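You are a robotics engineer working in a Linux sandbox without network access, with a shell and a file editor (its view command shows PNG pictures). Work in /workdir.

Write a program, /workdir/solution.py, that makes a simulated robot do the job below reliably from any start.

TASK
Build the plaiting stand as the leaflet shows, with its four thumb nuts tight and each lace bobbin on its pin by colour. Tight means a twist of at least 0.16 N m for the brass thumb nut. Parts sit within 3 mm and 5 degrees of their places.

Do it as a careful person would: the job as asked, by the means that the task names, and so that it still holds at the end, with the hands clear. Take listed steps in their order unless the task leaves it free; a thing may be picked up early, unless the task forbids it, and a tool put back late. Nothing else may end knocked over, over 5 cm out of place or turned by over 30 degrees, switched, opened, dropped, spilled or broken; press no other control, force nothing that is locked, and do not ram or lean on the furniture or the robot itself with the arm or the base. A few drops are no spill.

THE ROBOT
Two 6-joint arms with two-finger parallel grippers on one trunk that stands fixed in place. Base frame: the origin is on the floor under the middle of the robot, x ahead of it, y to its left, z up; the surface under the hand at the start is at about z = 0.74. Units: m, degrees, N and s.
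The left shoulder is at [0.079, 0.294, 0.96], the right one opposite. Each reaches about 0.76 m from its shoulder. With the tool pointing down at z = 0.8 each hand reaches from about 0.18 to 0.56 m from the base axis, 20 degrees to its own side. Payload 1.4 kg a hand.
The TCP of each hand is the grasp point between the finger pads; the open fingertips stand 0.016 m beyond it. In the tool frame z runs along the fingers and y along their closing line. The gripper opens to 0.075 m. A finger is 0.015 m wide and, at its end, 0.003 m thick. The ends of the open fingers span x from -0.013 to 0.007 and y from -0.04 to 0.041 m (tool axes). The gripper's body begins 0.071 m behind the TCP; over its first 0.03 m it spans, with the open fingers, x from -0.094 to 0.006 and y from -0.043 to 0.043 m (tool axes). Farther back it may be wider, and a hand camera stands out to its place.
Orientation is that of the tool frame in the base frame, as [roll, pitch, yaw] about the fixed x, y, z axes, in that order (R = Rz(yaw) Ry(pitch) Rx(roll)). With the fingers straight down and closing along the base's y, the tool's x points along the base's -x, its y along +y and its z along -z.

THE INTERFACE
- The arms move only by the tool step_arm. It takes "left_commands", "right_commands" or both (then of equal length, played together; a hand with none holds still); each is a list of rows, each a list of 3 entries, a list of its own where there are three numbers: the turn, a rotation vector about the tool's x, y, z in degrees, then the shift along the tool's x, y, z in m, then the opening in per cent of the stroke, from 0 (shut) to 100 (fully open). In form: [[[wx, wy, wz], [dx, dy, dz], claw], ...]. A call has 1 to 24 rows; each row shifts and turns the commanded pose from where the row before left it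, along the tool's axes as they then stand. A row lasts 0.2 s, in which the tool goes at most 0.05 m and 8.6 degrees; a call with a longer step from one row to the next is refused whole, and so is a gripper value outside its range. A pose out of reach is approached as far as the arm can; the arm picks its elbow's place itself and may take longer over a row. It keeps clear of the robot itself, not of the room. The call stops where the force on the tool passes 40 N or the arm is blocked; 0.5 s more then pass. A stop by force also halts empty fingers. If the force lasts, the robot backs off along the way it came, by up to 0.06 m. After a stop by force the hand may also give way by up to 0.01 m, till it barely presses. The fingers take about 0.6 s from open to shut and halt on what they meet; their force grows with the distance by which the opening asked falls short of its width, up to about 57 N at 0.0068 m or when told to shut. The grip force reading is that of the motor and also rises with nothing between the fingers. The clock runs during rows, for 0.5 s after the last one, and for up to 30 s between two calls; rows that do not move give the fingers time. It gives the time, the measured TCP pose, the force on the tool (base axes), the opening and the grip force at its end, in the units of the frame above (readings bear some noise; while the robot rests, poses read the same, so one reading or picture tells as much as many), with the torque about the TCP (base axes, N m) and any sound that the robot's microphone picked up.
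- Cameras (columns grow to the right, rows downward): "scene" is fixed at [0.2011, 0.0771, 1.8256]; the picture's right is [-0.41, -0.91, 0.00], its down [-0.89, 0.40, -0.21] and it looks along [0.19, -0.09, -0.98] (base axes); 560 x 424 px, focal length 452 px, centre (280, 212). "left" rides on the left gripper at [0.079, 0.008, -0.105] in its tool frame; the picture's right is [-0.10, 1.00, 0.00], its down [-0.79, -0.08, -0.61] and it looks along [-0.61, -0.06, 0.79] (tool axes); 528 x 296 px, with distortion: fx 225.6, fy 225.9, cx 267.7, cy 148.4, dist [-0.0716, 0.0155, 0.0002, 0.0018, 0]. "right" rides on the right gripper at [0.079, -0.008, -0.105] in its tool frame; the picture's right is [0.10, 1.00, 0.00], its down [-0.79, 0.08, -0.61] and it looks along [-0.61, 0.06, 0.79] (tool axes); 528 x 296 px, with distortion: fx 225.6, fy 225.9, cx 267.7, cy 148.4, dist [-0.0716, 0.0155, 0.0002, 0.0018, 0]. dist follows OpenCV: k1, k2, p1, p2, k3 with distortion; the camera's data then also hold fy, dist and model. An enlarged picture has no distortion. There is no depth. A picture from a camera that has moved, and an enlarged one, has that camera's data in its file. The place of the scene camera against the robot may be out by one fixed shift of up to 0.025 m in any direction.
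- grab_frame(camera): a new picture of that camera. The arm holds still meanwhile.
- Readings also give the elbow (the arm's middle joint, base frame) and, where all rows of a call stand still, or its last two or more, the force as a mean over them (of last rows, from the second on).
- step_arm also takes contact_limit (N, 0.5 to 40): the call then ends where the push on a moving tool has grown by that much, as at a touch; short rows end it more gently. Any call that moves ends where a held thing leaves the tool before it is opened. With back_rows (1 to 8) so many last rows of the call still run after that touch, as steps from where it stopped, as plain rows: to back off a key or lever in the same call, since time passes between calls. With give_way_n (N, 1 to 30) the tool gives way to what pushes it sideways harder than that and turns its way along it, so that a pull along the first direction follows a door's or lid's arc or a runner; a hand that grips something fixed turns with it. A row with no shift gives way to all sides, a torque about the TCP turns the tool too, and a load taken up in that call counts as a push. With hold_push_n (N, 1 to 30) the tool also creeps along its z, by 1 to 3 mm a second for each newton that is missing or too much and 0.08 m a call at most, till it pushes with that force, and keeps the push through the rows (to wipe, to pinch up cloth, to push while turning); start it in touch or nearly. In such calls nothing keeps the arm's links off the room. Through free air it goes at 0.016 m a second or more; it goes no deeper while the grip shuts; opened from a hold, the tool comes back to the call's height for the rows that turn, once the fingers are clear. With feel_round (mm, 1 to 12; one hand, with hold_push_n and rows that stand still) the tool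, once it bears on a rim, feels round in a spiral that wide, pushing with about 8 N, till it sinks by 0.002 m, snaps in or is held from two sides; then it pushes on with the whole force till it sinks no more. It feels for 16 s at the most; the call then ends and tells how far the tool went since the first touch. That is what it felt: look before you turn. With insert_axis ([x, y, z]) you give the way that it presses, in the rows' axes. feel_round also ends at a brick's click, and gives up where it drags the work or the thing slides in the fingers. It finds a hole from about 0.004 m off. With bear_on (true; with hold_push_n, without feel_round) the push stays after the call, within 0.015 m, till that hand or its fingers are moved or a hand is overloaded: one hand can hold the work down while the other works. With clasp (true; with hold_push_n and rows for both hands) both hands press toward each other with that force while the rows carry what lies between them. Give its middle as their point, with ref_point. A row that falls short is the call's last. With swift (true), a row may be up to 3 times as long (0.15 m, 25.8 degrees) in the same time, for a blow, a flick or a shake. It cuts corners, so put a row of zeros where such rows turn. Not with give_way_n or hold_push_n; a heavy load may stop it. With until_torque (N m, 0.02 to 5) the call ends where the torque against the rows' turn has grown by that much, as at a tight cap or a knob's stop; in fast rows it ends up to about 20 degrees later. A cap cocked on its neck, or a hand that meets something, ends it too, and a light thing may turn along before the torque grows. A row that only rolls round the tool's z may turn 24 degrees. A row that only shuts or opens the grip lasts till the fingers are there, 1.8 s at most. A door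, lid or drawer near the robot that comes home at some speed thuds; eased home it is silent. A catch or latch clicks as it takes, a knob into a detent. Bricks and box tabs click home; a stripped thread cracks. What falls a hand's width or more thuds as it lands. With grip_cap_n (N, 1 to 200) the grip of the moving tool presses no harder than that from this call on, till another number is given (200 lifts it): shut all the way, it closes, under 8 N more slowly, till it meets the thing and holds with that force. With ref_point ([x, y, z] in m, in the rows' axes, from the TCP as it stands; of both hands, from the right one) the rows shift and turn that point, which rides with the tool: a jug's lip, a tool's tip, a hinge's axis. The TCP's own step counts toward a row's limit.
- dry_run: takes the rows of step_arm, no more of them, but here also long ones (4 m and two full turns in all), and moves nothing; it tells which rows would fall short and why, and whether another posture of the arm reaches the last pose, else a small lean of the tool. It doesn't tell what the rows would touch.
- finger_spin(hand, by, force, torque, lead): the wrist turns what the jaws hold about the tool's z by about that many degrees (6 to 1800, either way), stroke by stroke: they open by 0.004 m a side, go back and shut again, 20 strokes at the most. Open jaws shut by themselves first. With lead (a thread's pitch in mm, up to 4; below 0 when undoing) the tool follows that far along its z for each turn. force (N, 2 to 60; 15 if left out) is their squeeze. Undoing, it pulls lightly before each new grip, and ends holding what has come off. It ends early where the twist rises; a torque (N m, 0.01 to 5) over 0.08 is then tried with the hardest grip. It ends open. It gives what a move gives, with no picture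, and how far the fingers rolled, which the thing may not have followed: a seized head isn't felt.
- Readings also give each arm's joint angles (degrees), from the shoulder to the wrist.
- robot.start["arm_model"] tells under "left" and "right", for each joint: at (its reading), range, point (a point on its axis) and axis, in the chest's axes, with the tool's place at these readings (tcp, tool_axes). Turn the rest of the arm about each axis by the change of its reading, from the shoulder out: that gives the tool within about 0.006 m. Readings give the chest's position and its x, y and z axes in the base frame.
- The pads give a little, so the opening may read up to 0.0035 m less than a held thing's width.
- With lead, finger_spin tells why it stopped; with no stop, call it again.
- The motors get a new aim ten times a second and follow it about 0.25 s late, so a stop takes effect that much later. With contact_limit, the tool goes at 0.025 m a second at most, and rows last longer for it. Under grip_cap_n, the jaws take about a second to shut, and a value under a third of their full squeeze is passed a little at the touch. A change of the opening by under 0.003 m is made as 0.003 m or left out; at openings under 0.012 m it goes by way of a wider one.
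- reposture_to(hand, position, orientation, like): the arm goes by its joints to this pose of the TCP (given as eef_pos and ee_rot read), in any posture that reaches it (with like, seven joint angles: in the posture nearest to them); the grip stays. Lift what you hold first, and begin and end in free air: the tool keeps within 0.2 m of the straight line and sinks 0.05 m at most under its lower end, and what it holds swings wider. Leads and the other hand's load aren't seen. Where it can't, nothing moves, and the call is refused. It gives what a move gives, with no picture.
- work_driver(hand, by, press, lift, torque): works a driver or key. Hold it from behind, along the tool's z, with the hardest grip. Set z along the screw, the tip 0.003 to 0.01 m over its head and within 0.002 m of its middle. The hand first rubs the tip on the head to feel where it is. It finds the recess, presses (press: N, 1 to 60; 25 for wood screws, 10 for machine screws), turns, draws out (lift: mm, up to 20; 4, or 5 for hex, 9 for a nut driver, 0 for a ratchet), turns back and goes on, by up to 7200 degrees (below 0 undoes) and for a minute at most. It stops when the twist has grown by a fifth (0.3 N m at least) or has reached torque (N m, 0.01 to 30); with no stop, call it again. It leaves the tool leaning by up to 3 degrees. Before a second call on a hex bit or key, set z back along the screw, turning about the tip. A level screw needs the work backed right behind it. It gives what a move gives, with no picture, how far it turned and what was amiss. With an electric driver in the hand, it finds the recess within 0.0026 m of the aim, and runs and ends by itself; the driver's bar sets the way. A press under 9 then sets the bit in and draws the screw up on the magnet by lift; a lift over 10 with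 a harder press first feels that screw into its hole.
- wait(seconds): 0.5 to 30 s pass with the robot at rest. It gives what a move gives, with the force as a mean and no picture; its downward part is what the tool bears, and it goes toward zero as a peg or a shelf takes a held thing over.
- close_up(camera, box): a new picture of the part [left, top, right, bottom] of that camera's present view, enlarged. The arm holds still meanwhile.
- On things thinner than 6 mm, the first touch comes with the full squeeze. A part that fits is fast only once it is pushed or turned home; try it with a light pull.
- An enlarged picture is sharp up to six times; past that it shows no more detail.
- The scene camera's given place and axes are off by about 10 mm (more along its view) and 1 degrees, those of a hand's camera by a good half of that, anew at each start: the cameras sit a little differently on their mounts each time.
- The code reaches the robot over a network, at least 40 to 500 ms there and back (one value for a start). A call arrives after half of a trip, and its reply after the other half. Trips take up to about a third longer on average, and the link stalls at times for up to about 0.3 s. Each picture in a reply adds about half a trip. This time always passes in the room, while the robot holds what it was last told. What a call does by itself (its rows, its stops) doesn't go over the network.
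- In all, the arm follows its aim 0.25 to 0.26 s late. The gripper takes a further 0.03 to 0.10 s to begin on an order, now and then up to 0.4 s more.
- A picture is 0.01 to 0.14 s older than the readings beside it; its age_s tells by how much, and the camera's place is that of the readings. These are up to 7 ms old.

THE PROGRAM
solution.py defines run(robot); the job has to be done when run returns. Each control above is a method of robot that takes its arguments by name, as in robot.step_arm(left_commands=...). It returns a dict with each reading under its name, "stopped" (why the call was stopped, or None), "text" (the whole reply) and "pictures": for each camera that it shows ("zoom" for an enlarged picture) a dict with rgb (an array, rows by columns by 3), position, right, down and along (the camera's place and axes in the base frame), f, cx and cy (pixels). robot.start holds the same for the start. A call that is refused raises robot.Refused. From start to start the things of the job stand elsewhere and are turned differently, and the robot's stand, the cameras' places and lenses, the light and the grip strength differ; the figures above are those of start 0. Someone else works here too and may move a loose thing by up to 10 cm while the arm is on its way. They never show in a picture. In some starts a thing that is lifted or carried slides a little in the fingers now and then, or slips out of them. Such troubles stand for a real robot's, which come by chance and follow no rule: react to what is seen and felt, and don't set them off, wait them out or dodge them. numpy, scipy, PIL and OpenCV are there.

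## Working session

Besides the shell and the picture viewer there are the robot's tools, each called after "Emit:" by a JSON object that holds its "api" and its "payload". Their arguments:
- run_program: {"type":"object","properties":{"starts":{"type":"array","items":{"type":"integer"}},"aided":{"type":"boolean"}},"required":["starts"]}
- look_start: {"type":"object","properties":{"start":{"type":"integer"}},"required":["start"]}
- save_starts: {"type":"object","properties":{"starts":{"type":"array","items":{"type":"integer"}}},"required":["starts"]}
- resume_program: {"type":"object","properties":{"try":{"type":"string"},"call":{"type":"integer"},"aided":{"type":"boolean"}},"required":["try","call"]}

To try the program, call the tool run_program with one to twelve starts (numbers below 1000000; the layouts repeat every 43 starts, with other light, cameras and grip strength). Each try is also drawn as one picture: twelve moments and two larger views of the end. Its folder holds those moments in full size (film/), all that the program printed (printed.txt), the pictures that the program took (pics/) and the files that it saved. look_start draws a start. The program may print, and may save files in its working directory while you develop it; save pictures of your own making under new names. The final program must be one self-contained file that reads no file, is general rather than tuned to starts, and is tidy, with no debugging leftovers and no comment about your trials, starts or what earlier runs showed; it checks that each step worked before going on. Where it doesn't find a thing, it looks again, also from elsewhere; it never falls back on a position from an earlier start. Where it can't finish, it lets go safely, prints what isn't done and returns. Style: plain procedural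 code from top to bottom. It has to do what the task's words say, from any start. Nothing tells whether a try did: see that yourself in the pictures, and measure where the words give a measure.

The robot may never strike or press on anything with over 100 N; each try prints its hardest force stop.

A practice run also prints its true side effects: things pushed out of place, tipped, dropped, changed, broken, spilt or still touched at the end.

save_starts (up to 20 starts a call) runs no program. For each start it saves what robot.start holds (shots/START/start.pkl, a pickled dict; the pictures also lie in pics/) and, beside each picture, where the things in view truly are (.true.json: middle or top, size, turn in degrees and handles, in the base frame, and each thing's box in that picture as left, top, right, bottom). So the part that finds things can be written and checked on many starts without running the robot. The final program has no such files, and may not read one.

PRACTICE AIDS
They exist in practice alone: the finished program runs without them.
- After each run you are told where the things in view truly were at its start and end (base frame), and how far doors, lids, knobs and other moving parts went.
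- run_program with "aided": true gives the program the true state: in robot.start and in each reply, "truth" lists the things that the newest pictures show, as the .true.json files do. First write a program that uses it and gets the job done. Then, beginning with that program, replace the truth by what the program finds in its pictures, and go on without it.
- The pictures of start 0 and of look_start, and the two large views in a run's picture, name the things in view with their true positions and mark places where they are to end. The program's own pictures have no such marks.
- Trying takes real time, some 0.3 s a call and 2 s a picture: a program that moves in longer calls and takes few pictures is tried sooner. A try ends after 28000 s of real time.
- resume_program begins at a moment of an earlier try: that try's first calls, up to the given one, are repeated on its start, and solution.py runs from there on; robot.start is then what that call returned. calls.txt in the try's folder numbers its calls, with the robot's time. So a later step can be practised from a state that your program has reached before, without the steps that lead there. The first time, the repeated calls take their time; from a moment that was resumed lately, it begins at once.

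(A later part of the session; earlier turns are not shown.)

```bash
cd /workdir/src; cat g_grip.py f_find.py
```

```text
# ---------------------------------------------------------------- planning a grip

MARGIN = 5 * MM    # between an open finger and the part
HANDY = 45         # the cost of a move beyond which the part is better put down on the way


def grip_pose(k, tilt, height, side=1):
    """The tool's pose in the frame of a part that it holds with the fingers tilted."""
    R = tool_pose(np.zeros(3), 0, tilt)[:3, :3]
    corner, other_corner = R @ TIP, R @ (TIP - [13 * MM, 0, 0])
    behind = np.interp(tilt, [-30, 0, 90], [6, 7.5, -7.5]) * MM
    return pose(R, [-behind - corner[0], side * k.aside, height - min(corner[2], other_corner[2])])


def turns(k, T):
    """The poses in which a part looks the same as at T."""
    return [T @ pose(rz(a)) for a in range(0, 360, 90 if k.square else 15)]


def like(k, T, model):
    """Of the poses in which a part looks the same as at T, the one nearest to model."""
    if k.flips and T[:3, 2] @ model[:3, 2] < 0:
        T = T @ pose(ry(180))
    spin = heading(model[:3, 0] @ T[:3, :3])
    return T @ pose(rz(90 * round(spin / 90) if k.square else spin))


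def grips_for(k, start):
    """The cost, width and tool pose of each grip on a part; one that lies may also be held by its ends."""
    slope = 5 * round(lean(start) / 5)
    tilts = range(30, 136, 5) if is_lying(start) else range(-50 - slope, 81 + slope, 5)
    grips = [(abs(tilt - 10) / 3 + 4 * i, k.width, grip_pose(k, tilt, height, side))
             for tilt in tilts for i, height in enumerate(k.grips) for side in ((1, -1) if k.aside else (1,))]
    if is_lying(start) and k.flips:
        grips += [(40 + abs(tilt - 10) / 3 + 4 * i, 2 * k.half, pose(rx(90) @ ry(-90)) @ grip_pose(k, tilt, height))
                  for tilt in range(-20, 41, 10) for i, height in enumerate((-4 * MM, 4.5 * MM))]
    return sorted(grips, key=lambda g: g[0])


def strain(hand, T, rise):
    """How awkward the tool pose T and the rise above it are for the arm; poses that have failed count as awkward."""
    left = slack(hand, T)
    if left.min() < 4 or (left := np.minimum(left, slack(hand, shift(z=rise) @ T))).min() < 4:
        return np.inf
    q, misses = joints(hand, T), [gap(T, X) for X in S.failed if length(T[:3, 3] - X[:3, 3]) < 0.03]
    return (max(0, 14 - left.min()) + max(0, 30 - left[2]) / 3 + max(0, q[0] - 62) + abs(q[4] - 90) / 6 + abs(q[5]) / 20
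            + 20 * max(0, T[2, 2] + 0.6) + sum(np.interp(length(d[3:]) / DEG, [20, 45], [14, 0]) for d in misses))


def easiest(hand, part, poses, grip, world, opening, rise):
    """Of the poses of a part, the one at which the hand can best hold and see it, and its cost."""
    best = np.inf, None
    for cost, P in sorted(((strain(hand, P @ grip, rise), P) for P in poses), key=lambda o: o[0]):
        if cost < best[0] and all(room_around(hand, P @ grip, world, opening - d) > 0.4 * MM for d in (0, 2 * MARGIN)):
            free = min(room_around(hand, shift(z=z) @ P @ grip, world, opening) for z in (5 * MM, 0.02))
            if free > 2.5 * MM:
                lifted = shift(z=0.012) @ P
                seen = unhidden(Record(eye=lifted @ grip @ ARM[hand].mount), part_balls(part.kind, lifted)[::5, :3], things(part))
                cost += 5 * max(0, 6.5 - free / MM) + 20 * (1 - seen.mean())
                if cost < best[0] and P[2, 3] < TOP_Z - 0.02:
                    cost += 10 * any(room_around(hand, shift(z=z) @ P @ grip, world, opening) < 4 * MM for z in (0.07, 0.11))
                best = min(best, (cost, P), key=lambda b: b[0])
    return best


def plan_move(part, start, goal_sets, rise, limit=np.inf):
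    """The best hand and grip to take a part from the pose start to one of the poses of the first set that allows it."""
    k, world, takes = part.kind, solids(part), {}
    starts = turns(k, start)
    if k.flips and is_lying(start):
        starts = [P for P in starts + turns(k, start @ pose(ry(180))) if part.face is None or P[:3, 2] @ part.face > 0]
    for goals in filter(None, goal_sets):
        best = None
        for n, ((cost, width, grip), hand) in enumerate(itertools.product(grips_for(k, start), SIDE)):
            bound, opening = best.cost if best else limit, min(width + 2 * MARGIN, STROKE)
            if cost >= bound or width != k.width and not is_lying(goals[0]):
                continue
            if n not in takes:
                takes[n] = easiest(hand, part, starts, grip, world, opening, 0.045)
            here, P = takes[n]
            if cost + here < bound:
                there, Q = easiest(hand, part, goals, grip, world, opening, rise)
                if cost + here + there < bound:
                    best = Record(cost=cost + here + there, part=part, hand=hand, grip=grip, start=P, goal=Q,
                                  width=width, opening=opening)
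        if best:
            log("plan", k.name, best.hand, "tilt", round(np.arctan2(best.grip[0, 2], -best.grip[2, 2]) / DEG), "cost", round(best.cost, 1), "yaws", round(heading(best.start[:3, 0])), round(heading(best.goal[:3, 0])), "lean", round(lean(best.start)), round(lean(best.goal)), "width", best.width)  #DBG
            return best
    return None


# ---------------------------------------------------------------- picking up

def check_neighbours(part, pic):
    """Follows the loose parts that the picture should show, and forgets those that are gone."""
    for other in [p for p in S.parts if p.seat is None and p is not part and p.kind.radius < 0.05 and not p.kind.square]:
        cover, rim = things(other), part_balls(other.kind, other.T)[:, :3]
        if inside(pic, pixels(pic, rim), 8).all() and unhidden(pic, rim + 2 * MM * UP, cover + pic.hands).mean() > 0.9:
            T, share = measure(other.kind, other.T, pic, cover, 0.008)
            if share < 0.4:
                log("   gone:", other.kind.name, other.T[:3, 3], share)  #DBG
                forget(other)
            elif share > 0.6 and length(T[:3, 3] - other.T[:3, 3]) > 3 * MM:
                other.T = T


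def inspect(plan):
    """Measures the part from just above its grip. Returns whether the plan still holds."""
    part, k, hand = plan.part, plan.part.kind, plan.hand
    take_turn(hand)
    S.failed.append(plan.start @ plan.grip)
    travel(hand, shift(z=0.04) @ plan.start @ plan.grip, plan.opening)
    count, wide = len(S.parts), snap(hand, plan.start[:3, 3], 0.3)
    close = snap(hand, plan.start[:3, 3], close_width(k))
    T, share = measure(k, plan.start, close, things(part), 0.012)
    T = like(k, T, plan.start)
    log("inspect", k.name, round(share, 2), (gap(T, plan.start) / np.repeat([MM, DEG], 3)).round(1))  #DBG
    show("inspect_" + k.name, [wide, close], [(k.shape, T)], things(part))  #DBG
    if share < (0.62 if k.name == "top" else 0.45):
        forget(part)
    else:
        S.failed.pop()
        tint = tint_of(k, T, close, things(part))
        part.T, part.tint = T, part.tint if tint is None else tint
    check_neighbours(part, wide)
    moved = gap(T, plan.start)
    plan.start = T
    if len(S.parts) < count:
        search([k for k in KINDS.values() if missing(k)], part.T[:3, 3], rounds=0)
        return False
    roomy = room(hand, T @ plan.grip) > 2 and room_around(hand, T @ plan.grip, solids(part), plan.opening) > 0
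    return length(moved[:3]) < (0.015 if roomy else 4 * MM) and length(moved[3:]) < (10 if roomy else 4) * DEG


def squared(k, hold, grip):
    """The part's pose in the tool as the closed jaws centre and align it."""
    planned = inv(grip)
    d = gap(hold, planned)
    return nudge(planned, d * [1, 0, 1, 0, 1, 0])


def take(plan):
    """Grips the part and lifts it clear."""
    k, hand, arm = plan.part.kind, plan.hand, ARM[plan.hand]
    goal = plan.start @ plan.grip
    S.failed.append(goal)
    if glide(hand, shift(z=0.012) @ goal, 0.012) or settle(hand, shift(z=0.012) @ goal, 2 * MM, 3 * MM) > 4 * MM or glide(hand, goal, 0.004):
        raise Trouble(f"the way to the {k.name} is blocked")
    settle(hand, goal, 1.2 * MM, 1.0 * MM, 3)
    before = tool(hand)
    log("   at grip", (gap(before, goal) / np.repeat([MM, DEG], 3)).round(1))  #DBG
    if before[2, 3] - goal[2, 3] > 5 * MM:
        raise Trouble(f"the fingers do not get round the {k.name}")
    stand_still(hand, 1, 0.0)
    log("   closed", arm.gap, S.reply[hand + "_grip_force"], (gap(tool(hand), before) / np.repeat([MM, DEG], 3)).round(1))  #DBG
    if abs(arm.gap + 1.5 * MM - plan.width) > 3.5 * MM or length(gap(tool(hand), before)[:2]) > 3.2 * MM:
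        stand_still(hand, 1, plan.opening)
        raise Trouble(f"the {k.name} is not well between the fingers")
    S.failed.pop()
    arm.part, arm.plan, arm.held = plan.part, plan, arm.gap
    arm.hold = squared(k, inv(tool(hand)) @ plan.start, plan.grip)
    glide(hand, shift(z=0.03) @ tool(hand), 0.006)


# ---------------------------------------------------------------- finding the parts

TINTS = {"black": (55, 53, 54), "teal": (50, 130, 140), "red": (135, 53, 51), "orange": (200, 116, 66)}
OVERVIEW = [(-60, -150), (-230, -150), (-230, 40), (-70, 40), (-230, 230), (-230, 420), (-60, 420), (-60, 590), (-230, 590)]


def new_part(k, T, tint=None):
    """face is the direction of the side that has to come up, where the sides look alike and one has proved wrong."""
    return Record(kind=k, T=T, tint=tint, seat=None, tight=False, face=None)


def of_kind(name):
    return [p for p in S.parts if p.kind.name == name]


def loose(name):
    return [p for p in of_kind(name) if p.seat is None]


def missing(k):
    return k.count - len(of_kind(k.name))


def is_upside_down(part):
    return part.face is not None and part.face[2] < -0.7


def forget(part):
    S.parts = [p for p in S.parts if p is not part]


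def floor_under(p):
    """The height of the table, the board, the foot or the seated top, whichever bears a thing at p."""
    x, y, _ = act(inv(S.rack), p) / MM
    u, v, w = act(inv(S.foot), p) / MM
    if np.hypot(u, v) < 85 and w > 100 and any(top.seat for top in of_kind("top")):
        return TOP_Z
    if max(abs(u), abs(v)) < 75:
        return FOOT_Z
    return BOARD_Z if abs(x + 130) < 174 and abs(y - 226) < 369 else TABLE_Z


def rest_height(k, R):
    return k.half * abs(R[2, 2]) + k.radius * np.hypot(R[0, 2], R[1, 2])


def attitudes(k, upset):
    """The ways in which a part may lie: upright, or else every other way."""
    if k.name == "leg":
        return [rz(yaw) @ ry(90) for yaw in range(0, 360, 8)] * upset
    if not upset:
        return [np.eye(3)]
    if k.name == "top":
        return [rz(yaw) @ ry(12) for yaw in range(0, 360, 90)]
    tilted = [rz(yaw) @ ry(slope) for yaw in range(0, 360, 45) for slope in (22, 45)]
    lying = [rz(yaw) @ ry(90) for yaw in range(0, 180 if k.flips else 360, 15)]
    return tilted + lying + [ry(180)] * (not k.flips)


def on_ray(pic, p, z):
    eye = pic.eye[:3, 3]
    return eye + (p - eye) * (z - eye[2]) / (p[2] - eye[2])


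def candidates(shape, pic, poses, reach):
    """Scores and places for a shape in the picture, within reach of each of the poses; the best come first."""
    found = []
    for T in poses:
        cells = grid(reach + 0.035, 0.07) + T[:3, 3]
        for cell in cells[inside(pic, pixels(pic, cells), -40)]:
            shifts = grid(0.036, 1.5 * length(cell - pic.eye[:3, 3]) / pic.f + 0.5 * MM)
            scores = scan(shape, pose(T[:3, :3], cell), pic, shifts, 1.6, (), 5)
            found += [(score, pose(T[:3, :3], cell + d)) for score, d in peaks(scores, shifts, 3, 0.015) if score > 0.25]
    return sorted(found, key=lambda f: -f[0])


def stands_out(k, T, pic):
    """The share of a part's image that has a colour unlike all that lies round it."""
    uv = pixels(pic, part_balls(k, T)[:, :3])
    middle, rim = uv.mean(0), uv[ConvexHull(uv, qhull_options="QJ").vertices]
    d = np.log(sample(pic.img, middle + 0.7 * (uv[::3] - middle)) + 8)[:, None] - np.log(sample(pic.img, middle + 1.3 * (rim - middle)) + 8)
    unlike = np.linalg.norm(d - 0.65 * d.mean(2, keepdims=True), axis=2) > 0.2
    return float(np.mean(unlike.mean(1) ** 4))


def is_new(k, T, pic, cover):
    """Whether a part may lie at T, in plain view and clear of what is known."""
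    p, core = T[:3, 3], lambda other: min(other.radius, other.half)
    return (inside(pic, pixels(pic, p), 10) and act(inv(S.rack), p)[0] < 0.09
            and all(length(p - q.T[:3, 3]) > core(k) + core(q.kind) - 2 * MM for q in S.parts)
            and abs(p[2] - rest_height(k, T) - floor_under(p)) < 0.025 and unhidden(pic, p[None] + 2 * MM * UP, cover)[0])


def tint_of(k, T, pic, others):
    """The colour of a part's upper face, or of its side where it lies."""
    a = np.arange(0, 360, 15) * DEG
    face = np.column_stack([0.6 * k.radius * np.cos(a), 0.6 * k.radius * np.sin(a), k.half * np.sign(T[2, 2]) + 0 * a])
    side = np.outer(np.cos(a), 0.6 * k.half * UP)
    return colour(pic, act(T, face if abs(T[2, 2]) > 0.6 else side), others)


def hue_gap(tint, name):
    return length(np.diff(np.log(tint / TINTS[name])))


def colour_fits(k, tint):
    if tint is None:
        return False
    if k.name == "guide":
        return tint.min() > 120 and tint.max() < 1.4 * tint.min()
    if k.name == "bobbin":
        return hue_gap(tint, "black") > 0.4 or tint.max() < 100
    return tint[0] > 1.2 * tint[2] or tint.min() > 200


def measure(k, T, pic, others, reach=0.0):
    """Fits a loose part near the pose T; where that agrees with the picture, its height is taken from what bears it."""
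    doubt = [12, 12, 4, 1.5, 1.5, 10] if reach and lean(T) < 3 else [12, 12, 12, 10, 10, 10]
    if reach:
        T, share = locate(k.shape, T, [pic], doubt, reach, others)
    else:
        T, share = fit(k.shape, T, [pic], doubt, (10, 7, 5, 3, 2, 2), others)
    if k.flips and T[2, 2] < 0:
        T = T @ pose(ry(180))
    for R, slope in [(rz(heading(T[:3, 0])), 0.3)] * bool(lean(T) < 20) + [(T[:3, :3], 3)]:
        levels = [floor_under(T[:3, 3] + d) + rest_height(k, R) + z for d in grid(0.016, 0.016) for z in (0, k.raised)]
        level = min(levels, key=lambda z: abs(z - T[2, 3]))
        if abs(level - T[2, 3]) < 0.04 * length(T[:3, 3] - pic.eye[:3, 3]):
            rested = pose(R, on_ray(pic, T[:3, 3], level))
            rested, rested_share = fit(k.shape, rested, [pic], [10, 10, 0.8, slope, slope, 5], (5, 3, 2, 2), others)
            if rested_share > share - 0.16 or rested[:3, 2] @ T[:3, 2] > np.cos(6 * DEG):
                return rested, max(share, rested_share)
    return T, share


def likely_places(k, pic, upset):
    """The few places in a wide picture that look most like a part of the kind."""
    below = on_ray(pic, act(pic.eye, [*(np.array(pic.img.shape[1::-1]) / 2 - pic.c) / pic.f, 1]), BOARD_Z - 4 * MM)
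    areas = [(below + 1.3 * k.raised * UP, 0.25)]
    if not k.square and (S.dropped is not None or any(p.seat for p in S.parts)):
        areas += [(np.r_[S.foot[:2, 3], z], 0.07) for z in {FOOT_Z, floor_under(S.foot[:3, 3] + UP)}]
    cover, rated, kept = things() + pic.hands, [], []
    for centre, reach in areas:
        poses = [pose(R, centre + rest_height(k, R) * UP) for R in attitudes(k, upset)]
        for score, T in candidates(DISC if k.name == "top" else k.shape, pic, poses, reach)[:600]:
            rated.append((score * (0.2 + stands_out(k, T, pic)), T))
    for rating, T in sorted(rated, key=lambda r: -r[0])[:100]:
        if len(kept) < missing(k) + 1 and rating > 0.25 and all(length(T[:3, 3] - p) > 0.015 for p in kept):
            if is_new(k, T, pic, cover) and colour_fits(k, tint_of(k, T, pic, cover)):
                log("   likely", k.name, round(rating, 2), (T[:3, 3] / MM).round(), round(lean(T)))  #DBG
                kept.append(T[:3, 3])
    return kept


def close_width(k):
    return 0.07 + max(2.2 * k.radius, 3.4 * k.half)


def examine(k, p, pic, cover):
    """The pose in which a part near the point p fits an enlarged picture best, and how well."""
    spins = [rz(a) for a in range(0, 90, 3)] if k.name == "top" else [np.eye(3)]
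    shifts, tried = grid(0.008 + 0.1 * k.radius, 3 * length(p - pic.eye[:3, 3]) / pic.f), []
    for R, spin in itertools.product(attitudes(k, False) + attitudes(k, True), spins):
        T = pose(R @ spin, on_ray(pic, p, floor_under(p) + rest_height(k, R) + k.raised))
        scores = scan(k.shape, T, pic, shifts, 3.5, cover + pic.hands, 10)
        tried.append((scores.max() + 0.1 * (lean(T) < 1), shift(*shifts[scores.argmax()]) @ T))
    fits = [measure(k, T, pic, cover) for _, T in sorted(tried, key=lambda t: -t[0])[:6]]
    ray = (p - pic.eye[:3, 3]) / length(p - pic.eye[:3, 3])
    fits = [(T, share * (k.half > k.radius or abs(T[:3, 2] @ ray) > 0.25)) for T, share in fits]    # seen on edge, a disc is like any edge
    T, share = max(fits, key=lambda f: f[1] + 0.08 * (lean(f[0]) < 3))
    return T, share - 0.4 * max(0, 0.85 - share_shown(k.shape, T, pic, cover)) - max(0, 0.4 - stands_out(k, T, pic))


def discover(k, hand, wide, upset, least):
    """Takes note of the parts of a kind that the hand's camera sees and that are not known yet."""
    for p in likely_places(k, wide, upset):
        if missing(k):
            pic, cover = snap(hand, p, close_width(k)), things()
            T, share = examine(k, p, pic, cover)
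            tint = tint_of(k, T, pic, cover)
            log("   seen", k.name, round(share, 2), round(share_shown(k.shape, T, pic, cover), 2), round(stands_out(k, T, pic), 2), (T[:3, 3] / MM).round(), round(lean(T)), None if tint is None else tint.round(), missing(k), is_new(k, T, pic, cover), colour_fits(k, tint))  #DBG
            show("seen_" + k.name, [pic], [(k.shape, T)], cover)  #DBG
            if share > least and is_new(k, T, pic, cover) and colour_fits(k, tint):
                S.parts.append(new_part(k, T, tint))


def find_rack():
    guess = np.r_[S.foot[:2, 3] + [0.085, -0.23], BOARD_Z]
    for aside, slant in ((0, 15), (30, 25), (-30, 25), (0, 35)):
        if not (hand := try_to_see(guess + 0.04 * UP, 0.3, aside=aside, slant=slant)):
            continue
        pic = snap(hand, guess + 0.05 * UP, 0.45)
        places = candidates(FULL_RACK, pic, [pose(rz(yaw), guess) for yaw in range(-6, 7, 3)], 0.07)[:8]
        fits = [fit(FULL_RACK, T, [pic], [10, 10, 3, 0.4, 0.4, 3]) for _, T in places]
        T, share = max(fits + [(None, 0)], key=lambda f: f[1])
        log("rack", share)  #DBG
        if share > 0.6:
            show("rack", [pic], [(FULL_RACK, T)])  #DBG
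            S.rack = pose(rz(heading(T[:3, 0])), [*T[:2, 3], BOARD_Z])
            S.parts += [new_part(KINDS["leg"], S.rack @ shift(0, y * MM, 0.069)) for y in RACK_YS]
            return
    raise Trouble("the rack with the legs is not to be found")


def search(kinds, near=None, rounds=3):
    """Looks for the missing parts of the kinds: round the point near, then all over the board."""
    board = [act(S.rack, np.array([x, y, 0]) * MM) for x, y in OVERVIEW]
    if any(top.seat for top in of_kind("top")):
        board += [np.r_[S.foot[:2, 3], TOP_Z]] + [np.r_[S.foot[:2, 3] + [0.11, y], BOARD_Z] for y in (0.09, -0.09)]
    tours = [([near], 0, 0, 0.66), ([near], 50, 20, 0.62), ([near], -50, 20, 0.58)] * (near is not None)
    tours += [(board, 0, 0, 0.66), (board[::-1], 40, 15, 0.62), (board, -40, 15, 0.55)][:rounds]
    for (places, aside, slant, least), upset in itertools.product(tours, (False, True)):
        for p in places:
            if not any(missing(k) for k in kinds):
                return
            if hand := try_to_see(p, 0.3, aside=aside, slant=slant):
                wide = snap(hand, p, 0.42)
                for k in filter(missing, kinds):
                    discover(k, hand, wide, upset, least)
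                show("search", [wide], [(p.kind.shape, p.T) for p in S.parts])  #DBG


def survey():
    find_rack()
    S.keep_off = [(WALL + box(400, 600, 0, 50, -100, 226), S.rack)]
    search(list(KINDS.values()), rounds=2)
    S.keep_off = [(WALL + BOARD + PEGS, S.rack)]
```

```bash
cd /workdir/src; cat d_world.py c_shapes.py dbg.py build.py
```

```text
# ---------------------------------------------------------------- keeping clear of things

def things(*without):
    """Shapes and poses of all that stands about, without the given parts and what the hands hold."""
    gone = without + tuple(arm.part for arm in ARM.values())
    fixed = [(SLAB, np.eye(4))] + [(FOOT, S.foot)] * (S.foot is not None) + [(RACK, S.rack)] * (S.rack is not None)
    return fixed + [(p.kind.shape, p.T) for p in S.parts if not any(p is g for g in gone)]


def solids(*without):
    """The things' rods and boxes as arrays: axes, middles, half sizes and the radii round them."""
    R, middle, half, radius = [], [], [], []
    for shape, T in things(*without) + S.keep_off + [(TABLE, np.eye(4))]:
        for form, _, *a in shape:
            if form in ("rod", "box"):
                R.append(T[:3, :3])
                middle.append(act(T, (a[0], a[1], (a[2] + a[3]) / 2)))
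                half.append((a[4:] if form == "box" else [0, 0]) + [(a[3] - a[2]) / 2])
                radius.append(a[4] if form == "rod" else 0)
    return [np.array(v, np.float32) for v in (R, middle, half, radius)]


def distances(world, P):
    R, middle, half, radius = world
    q = np.abs((P.astype(np.float32) - middle[:, None]) @ R) - half[:, None]
    side = np.hypot(np.maximum(q[..., 0], 0), np.maximum(q[..., 1], 0)) + np.minimum(q[..., :2].max(2), 0) - radius[:, None]
    return np.hypot(np.maximum(side, 0), np.maximum(q[..., 2], 0)) + np.minimum(np.maximum(side, q[..., 2]), 0)


def clearance(world, balls):
    """The least room between the balls and the solids, as far as it is under 3 cm."""
    middle = balls[:, :3].mean(0)
    size = (np.linalg.norm(balls[:, :3] - middle, axis=1) + balls[:, 3]).max()
    near = distances(world, middle[None])[:, 0] < size + 0.03
    if not near.any():
        return 0.03
    return min(0.03, float((distances([v[near] for v in world], balls[:, :3]) - balls[:, 3]).min()))


def part_balls(k, T):
    rim = np.array([(np.cos(a), np.sin(a), 0) for a in np.arange(0, 360, 360 / (12 + k.radius // 0.004)) * DEG])
    P = [rim * k.radius * r + [0, 0, z] for r in (1, 0.6) for z in np.linspace(-k.half, k.half, int(k.half / 0.008) + 2)]
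    return np.pad(act(T, np.vstack(P)), ((0, 0), (0, 1)))


def forearm_balls(hand, T):
    q = chain_angles(hand, T)
    elbow, wrist, _ = chain(hand, q)
    link = pose(rz(-SIDE[hand] * q[0]) @ ry(q[1] + q[2] + q[3] - 180), wrist)
    motor = [[*act(link, (x, 0, -WRIST)), 0.037] for x in (0.048, 0.072)]
    return np.array([[*p, 0.045] for p in np.linspace(wrist, elbow, 6)] + motor)


def room_around(hand, T, world, opening, load=np.zeros((0, 4))):
    """The clearance of the hand at the pose T, of the balls it carries, and of its forearm with the wrist's motor."""
    balls = np.vstack([gripper_balls(round(opening, 3)), load])
    balls[:, :3] = act(T, balls[:, :3])
    return min(clearance(world, balls), clearance(world, forearm_balls(hand, T)))


def within_reach(hand, T):
    """T, drawn toward the shoulder as far as the arm needs."""
    inward = -rz(bearing(hand, T[:3, 3]))[:, 0]
    drawn = (shift(*inward * d) @ T for d in np.arange(0, 0.3, 0.005))
    return next((X for X in drawn if room(hand, X) > 2), None)


def plain_way(hand, start, goal, free):
    """The lowest way up, across and down that stays clear of all things, as its stretches, and the room it has to spare."""
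    ends = [min(free(T), 0.016) - 1.5 * MM for T in (start, goal)]
    best = None, -0.008
    for z in np.arange(min(start[2, 3], goal[2, 3]), max(start[2, 3], goal[2, 3], 0.95) + 0.15, 0.015):
        A, B = (T if z <= T[2, 3] else within_reach(hand, shift(z=z - T[2, 3]) @ T) for T in (start, goal))
        if A is None or B is None:
            break
        up, across, down = [start] + line(start, A, 0.01), [A] + swing(hand, A, B, 0.012), [B] + line(B, goal, 0.01)
        spare = np.inf
        for path, need in ((across, 0.016), (up, ends[0]), (down, ends[1])):
            for T in path:
                if spare > best[1]:
                    spare = min(spare, free(T) - need)
        if spare > best[1]:
            best = [up, across, down], spare
        if spare >= 0:
            break
    return best


def winding_way(hand, start, goal, free):
    """The stretches of a way out of tight places: random steps climb from both ends until a clear stretch joins them."""
    ends = [(T[:3, 3], free(T) - 1.5 * MM) for T in (start, goal)]
    least = min(3, room(hand, start) - 0.5, room(hand, goal) - 0.5)

    def is_clear(A, B):
        way = swing(hand, A, B, 0.008)
        need = lambda T: min([0.014] + [near + 0.05 * length(T[:3, 3] - p) for p, near in ends])
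        return all(room(hand, T) > least and free(T) > need(T) for T in way[::-5] + way)

    chance, trees = np.random.default_rng(len(S.failed)), ([[start]], [[goal]])
    for n in range(1500):
        own, other = trees[n % 2], trees[1 - n % 2]
        way = own[int(len(own) * chance.random() ** 3)]
        T = nudge(way[-1], chance.normal([0, 0, 0.03, 0, 0, 0], [0.025, 0.025, 0.025, 0.2, 0.2, 0.25]) * chance.uniform(0.3, 1.5))
        if T[2, 3] < 1.06 and T[2, 2] < -0.3 and room(hand, T) > least and is_clear(way[-1], T):
            own.append(way + [T])
            own.sort(key=lambda w: -w[-1][2, 3])
            if is_clear(T, other[0][-1]):
                stops, stretches = (way + [T] + other[0][::-1])[::1 - 2 * (n % 2)], []
                while len(stops) > 1:
                    far = next(i for i in range(len(stops) - 1, 0, -1) if i == 1 or is_clear(stops[0], stops[i]))
                    stretches.append([stops[0]] + swing(hand, stops[0], stops[far], 0.01))
                    stops = stops[far:]
                log("   winding way", n, [(s[-1][:3, 3] / MM).round() for s in stretches])  #DBG
                return stretches
    log("   no winding way")  #DBG
    return None


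def route(hand, start, goal, opening):
    """The stretches of a way that keeps the hand and its load clear of all things."""
    arm, world = ARM[hand], solids()
    load = part_balls(arm.part.kind, arm.hold) if arm.part else np.zeros((0, 4))
    free = lambda T: room_around(hand, T, world, opening, load)
    plain, spare = plain_way(hand, start, goal, free)
    return plain if spare > -4 * MM else winding_way(hand, start, goal, free) or plain


def travel(hand, goal, opening=None):
    """Takes the hand to the pose goal on a clear way."""
    arm = ARM[hand]
    opening = arm.opening if opening is None or arm.part else opening
    ways = route(hand, tool(hand), goal, arm.gap if arm.part else max(opening, arm.gap))
    if ways is None:
        raise Trouble(f"no clear way for the {hand} hand")
    step = 0.025 if arm.part else 0.04
    first, *rest = (eased(hand, way, step) if length(gap(way[0], way[-1])) > 1e-6 else [] for way in ways)
    if first and opening > arm.opening:
        stopped = drive(hand, first) or drive(hand, sum(rest, []) + [goal], opening)
    else:
        stopped = drive(hand, sum(rest, first) + [goal], opening)
    if stopped:
        raise Trouble(f"the {hand} hand is blocked")
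    arrive(hand, goal)


def take_turn(hand):
    """Parks the other hand, so that this one has the table to itself."""
    other = OTHER[hand]
    rest = tool_pose([0.24, 0.385 * SIDE[other], 1.0], 0, 5)
    if length(gap(tool(other), rest)[:3]) > 0.02:
        travel(other, rest, STROKE)


# ---------------------------------------------------------------- looking at a place

def view_pose(hand, target, yaw, tilt, distance, rise=16.0):
    """A tool pose whose camera sees target from distance, rise degrees clear of the fingertips."""
    T = tool_pose(np.zeros(3), yaw, tilt)
    eye = T @ ARM[hand].mount
    ray = eye[:3, :3] @ [0, -np.sin(rise * DEG), np.cos(rise * DEG)]
    return shift(*(target - distance * ray - eye[:3, 3])) @ T


def try_to_see(target, distance, hands=tuple(SIDE), aside=0, slant=0, without=()):
    """Brings a camera to see target, as nearly as can be from the side and at the slant asked for.

    Returns that camera's hand, or None where no view is to be had."""
    world, cover, options = solids(), things(*without), []
    for hand, turned, tilt, farther in itertools.product(hands, range(-90, 91, 15), range(-10, 51, 10), (0, 0.03, 0.06, 0.1)):
        T = view_pose(hand, target, bearing(hand, target) + turned, tilt, distance + farther)
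        if room(hand, T) > 4:
            cost = abs(turned - aside) / 4 + abs(tilt - slant) + 300 * farther + 50 * length(target - ARM[hand].base)
            options.append((cost + max(0, 16 - slack(hand, T)[3]), hand, T))
    for _, hand, T in sorted(options, key=lambda o: o[0]):
        eye = Record(eye=T @ ARM[hand].mount)
        if unhidden(eye, target + grid(0.01, 0.01) + 3 * MM * UP, cover).mean() > 0.7:
            if room_around(hand, T, world, STROKE) > 0.02:
                try:
                    take_turn(hand)
                    travel(hand, T, STROKE)
                except Trouble as trouble:
                    print("Leaving out a view:", trouble)
                    log("TROUBLE view", trouble)  #DBG
                    return None
                return hand
    return None


# ---------------------------------------------------------------- the gripper

TIP = np.array([7, 0, 16]) * MM    # midway between the fingertips' corners
FINGER = [(16, -6, 2.6), (-12, -32, 7.6), (-35, -60, 17.3), (-56, -94, 28), (-70, -94, 28)]   # z, far x, thickness


def gripper_blocks(opening):
    """Fingers and body, each as 2 x 2 x 2 corners in the tool frame, in mm."""
    blocks = [[[[(x, side * (opening / MM / 2 + y), z) for x in (7, far)] for y in (0, thick)]
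               for z, far, thick in FINGER[i:i + 2]] for i in range(len(FINGER) - 1) for side in (1, -1)]
    return np.array(blocks + [[[[(x, y, z) for x in (7, -94)] for y in (-48, 48)] for z in (-66, -101)]])


@functools.lru_cache(None)
def gripper(opening):
    return sum((hull(block.reshape(8, 3)) for block in gripper_blocks(opening)), rod(32, -200, -101, -44))


@functools.lru_cache(None)
def gripper_balls(opening):
    """Balls (x, y, z, radius) that cover the hand and its camera."""
    balls = [(-44, 0, z, 34) for z in (-110, -135, -160, -185)] + [(x, 0, -118, 9) for x in (5, 20, 35, 50, 65)]
    balls += [(86, y, -114, 19) for y in (-8, 8)]
    for block in gripper_blocks(opening):
        step = 4 if block[0, 0, 0, 2] > 0 else 10
        counts = [int(np.abs(np.diff(block, axis=k)).max() / step) + 2 for k in range(3)]
        a, b, c = (np.linspace([1, 0], [0, 1], n) for n in counts)
        lattice = np.einsum("ai,bj,ck,ijkd->abcd", a, b, c, block)
        skin = np.ones(counts, bool)
        skin[1:-1, 1:-1, 1:-1] = False
        balls += [(*p, 0) for p in lattice[skin]]
    return np.array(balls) * MM


def fingertips(opening):
    shape = []
    for side in (1, -1):
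        corners = [(7, 12.0, -22), (7, 7.6, -11.6), (7, 2.6, 16), (7, 0.43, 16), (-6.2, 0.43, 16), (-20.1, 0.43, 0)]
        corners = [(x, side * (opening / MM / 2 + y), z) for x, y, z in corners]
        for a, b in zip(corners, corners[1:]):
            shape += edge(a, b, 1.0 if a[2] != b[2] else 4.0)
    return shape


# ---------------------------------------------------------------- the parts

TABLE_Z, BOARD_Z, FOOT_Z, TOP_Z = 0.740, 0.754, 0.7847, 0.8987
CORNERS = [(34, 34), (-34, 34), (-34, -34), (34, -34)]
PINS = [(72 * np.cos(a * DEG), 72 * np.sin(a * DEG)) for a in np.arange(22.5, 360, 45)]
PIN_COLOURS = ["teal", "orange", "orange", "red", "red", "black", "black", "teal"]   # the label is at -x


def pin(r, tip, z0, z1, x=0, y=0, w=1.0):
    return rod(r, z0, z1 - 1.5, x, y, w=0.3 * w) + rod(tip, z0, z1, x, y, w=0) + ring(tip, z1, x, y, w=2 * w)


def leg(z=0.0, x=0, y=0):
    """A leg whose lower shoulder is at the height z."""
    shape = (box(9, 9, z, z + 100, x, y) + frame(8.9, 8.9, z + 100, x, y) + frame(9, 9, z, x, y)
             + pin(2.95, 2.05, z + 100, z + 124, x, y) + box(6, 6, z - 12.5, z, x, y))
    for a, b in itertools.product((8.9, -8.9), repeat=2):
        shape += edge((x + a, y + b, z), (x + a, y + b, z + 100), w=0.4)
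    return shape


def tenon(z):
    return sum((edge((a, b, z), (a, b, z - 12.5)) for a, b in itertools.product((6, -6), repeat=2)), frame(6, 6, z - 12.5, w=0.5))


def bobbin():
    shape = rod(12.5, -14, 14, w=0.5) + rod(12.4, -17, 17, w=0)
    shape += ring(12.54, 17, w=0.4) + ring(13, 14.3) + ring(12.4, -14.2) + ring(13, -16.8, w=0.5)
    for end in (1, -1):
        shape += rod(12.8, *sorted((14.3 * end, 16.3 * end)), w=0)
        shape += ring(10.5, 17 * end) + ring(4.6, 17 * end) + ring(3.65, 17 * end, w=0.3)
    return shape


def washer(r, bevel, hole, half):
    shape = rod(r, bevel - half, half - bevel, w=0.6) + rod(r - bevel, -half, half, w=0)
    for end in (1, -1):
        shape += ring(r, (half - bevel) * end, w=0.3) + ring(r - bevel, half * end) + ring(hole, half * end, w=1.5)
    return shape


BARE_FOOT = (frame(74.9, 74.9, 0, w=0.5) + box(75, 75, -30, 0) + pin(4, 2.84, 0, 30.2)
             + sum((frame(6.32, 6.32, 0, x, y) for x, y in CORNERS), []))
FOOT = BARE_FOOT + frame(8.1, 34.7, 0, -62.5)
RACK_YS = (78, 26, -26, -78)
RACK = frame(16, 102.5, 14) + frame(16, 102.5, 0, w=0.4) + box(16, 102.5, 0, 14)
FULL_RACK = sum((leg(14, 0, y) for y in RACK_YS), RACK)
TABLE = box(900, 900, 0, TABLE_Z / MM)
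BOARD = box(168, 363, -14, 0, -130, 226)
PEGS = sum((rod(5, 0, 4, -194, y, w=0) for y in (360, 413, 465, 517)), rod(6, 0, 4, -235, 107, w=0) + rod(6, 0, 4, -235, 184, w=0))
WALL = box(900, 50, 0, 900, 0, -490)
SLAB = box(125, 460, 845, 895, 42)    # the robot's own front
WEIGHT = washer(19, 0.55, 4.82, 6)
NUT = washer(10.5, 0.85, 3.9, 6)
BOBBIN = bobbin()
DISC = ring(83.1, 7, w=0.3) + ring(85.1, 5, w=0.3) + rod(85.1, -5, 5, w=0) + rod(83.1, -7, 7, w=0) + ring(26.15, 7)
TOP = sum([ring(3.6, 7, x, y, w=2) for x, y in CORNERS] + [pin(3, 2, 7, 25, x, y) for x, y in PINS], DISC)
GUIDE = (ring(28, 10.5, w=0.4) + ring(29, 9.5, w=0.8) + ring(12, 10.2) + rod(29, 2.5, 9.5) + rod(28, 2.5, 10.5, w=0)
         + ring(29, 2.5, w=0.4) + rod(25.5, -8.5, 2.5, w=0.6) + ring(25.5, -8.5, w=0.3) + ring(12, -10.2)
         + rod(23.5, -10.5, 2.5, w=0))


def kind(name, count, shape, radius, half, width, grips, aside=0, raised=0, square=False, flips=False):
    """Sizes in mm. width is what the jaws hold, grips are heights of the fingertips over the middle,
    and raised is how high over the board the part is laid out."""
    return Record(name=name, count=count, shape=shape, radius=radius * MM, half=half * MM, width=width * MM,
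                  grips=np.array(grips) * MM, aside=aside * MM, raised=raised * MM, square=square, flips=flips)


KINDS = {k.name: k for k in (
    kind("top", 1, TOP, 85, 7, 59.5, [-4], aside=54.8, raised=14, square=True),
    kind("leg", 4, leg(-55), 9, 69, 18, [0, 14, 28], square=True),
    kind("guide", 1, GUIDE, 29, 10.5, 58, [3.3]),
    kind("weight", 2, WEIGHT, 19, 6, 38, [-4.3, -1], flips=True),
    kind("bobbin", 8, BOBBIN, 12.9, 17, 25.5, [-5, 3], flips=True),
    kind("nut", 4, NUT, 10.5, 6, 21, [-4.3, -1], flips=True))}
import os, pickle, time  #DBG
np.set_printoptions(precision=4, suppress=True, linewidth=200)  #DBG
SHOWN = [0]  #DBG
def log(*a):  #DBG
    with open("log.txt", "a") as f: print(*a, file=f)  #DBG
def overlay(pic, items, others=(), scale=1):  #DBG
    im = cv2.resize(np.clip(pic.img, 0, 255).astype(np.uint8), None, fx=scale, fy=scale, interpolation=cv2.INTER_CUBIC)  #DBG
    for k, (m, T) in enumerate(items):  #DBG
        rest = [it for j, it in enumerate(items) if j != k]  #DBG
        for u, v in visible(m, T, pic, 5, rest + list(others) + pic.hands)[1]:  #DBG
            cv2.circle(im, (int(((u + .5) * scale - .5) * 16), int(((v + .5) * scale - .5) * 16)), 8, [(0, 255, 255), (255, 0, 255), (0, 255, 0)][k % 3], -1, cv2.LINE_AA, 4)  #DBG
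    return im  #DBG
def show(tag, pics, items, others=()):  #DBG
    os.makedirs("dbg", exist_ok=True); SHOWN[0] += 1  #DBG
    cv2.imwrite(f"dbg/{SHOWN[0]:03d}_{tag}.jpg", np.hstack([overlay(p, items, others) for p in pics])[..., ::-1], [cv2.IMWRITE_JPEG_QUALITY, 90])  #DBG
    pickle.dump(dict(pics=[{**vars(p), "img": p.img.astype(np.uint8), "fields": {}} for p in pics], items=items, others=list(others)), open(f"dbg/{SHOWN[0]:03d}_{tag}.pkl", "wb"))  #DBG
    log(f"   [{SHOWN[0]:03d}_{tag} t={S.reply['time_s']}]")  #DBG
T_START = time.time(); WALL_CAP = 8700  #DBG
def overtime(): return time.time() - T_START > WALL_CAP  #DBG
class Counted:  #DBG
    def __init__(self, robot, n=0): self.robot, self.n, self.start, self.Refused = robot, n, robot.start, robot.Refused  #DBG
    def __getattr__(self, name):  #DBG
        def call(**k):  #DBG
            self.n += 1; return getattr(self.robot, name)(**k)  #DBG
        return call  #DBG
def checkpoint(name):  #DBG
    os.makedirs("ck", exist_ok=True); note(S.robot.wait(seconds=0.5))  #DBG
    keep = {k: v for k, v in vars(S).items() if k not in ("robot", "pics")}  #DBG
    pickle.dump((keep, ARM), open(f"ck/{S.robot.n}_{name}.pkl", "wb")); log(f"== checkpoint {name}: call {S.robot.n} t={S.reply['time_s']} wall={time.strftime('%H:%M:%S')} cpu={time.process_time():.0f}")  #DBG
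def restore(robot):  #DBG
    if "arm_model" in robot.start and robot.start["time_s"] == 0: return False  #DBG
    import glob  #DBG
    for f in sorted(glob.glob("/workdir/runs/*/ck/*.pkl"), key=os.path.getmtime, reverse=True):  #DBG
        keep, arms = pickle.load(open(f, "rb"))  #DBG
        if abs(keep["reply"]["time_s"] - robot.start["time_s"]) < 0.35 and np.allclose([keep["reply"][h + "_eef_pos"] for h in SIDE], [robot.start[h + "_eef_pos"] for h in SIDE], atol=4e-3):  #DBG
            vars(S).update(keep); ARM.update(arms); S.robot = Counted(robot, int(os.path.basename(f).split("_")[0])); S.dropped = None if S.dropped is False else S.dropped; S.failed = getattr(S, "failed", []); S.keep_off = [(WALL + BOARD + PEGS, S.rack)]  #DBG
            for p in S.parts:  #DBG
                p.kind = KINDS[p.kind.name]; p.tight = getattr(p, "tight", False)  #DBG
                if p.seat: p.seat = next(s for s in SEATS if s.kind is p.kind and np.allclose(s.p, p.seat.p))  #DBG
            note(robot.start); log("restored", f, [np.subtract(keep["reply"][h + "_eef_pos"], robot.start[h + "_eef_pos"]) / MM for h in SIDE]); return True  #DBG
    raise RuntimeError("no checkpoint for this moment")  #DBG
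def resume():  #DBG
    for hand, arm in ARM.items():  #DBG
        if arm.part and holds(hand):  #DBG
            try: set_down(arm.plan, open_seats()[0])  #DBG
            except Trouble as t: log("TROUBLE", t)  #DBG
    free_hands()  #DBG
    try: build(); print("The stand is built.")  #DBG
    except Trouble as t: print("Stopped:", t)  #DBG
    withdraw()  #DBG
import sys,glob,os
os.chdir('/workdir/src')
files=sorted(glob.glob('[a-z]_*.py'))
final='final' in sys.argv
src=''.join(open(f).read() for f in files)
extra=[a for a in sys.argv[1:] if a.endswith('.py')]
if final: src=''.join(l for l in src.splitlines(True) if '#DBG' not in l)
else: src+='\n\n'+open('dbg.py').read()+''.join('\n\n'+open(e).read() for e in extra)
compile(src,'solution.py','exec')
open('/workdir/solution.py','w').write(src)
if not final: open('/workdir/dev/sol.py','w').write(src)
print(len(src.splitlines()),'lines')
```

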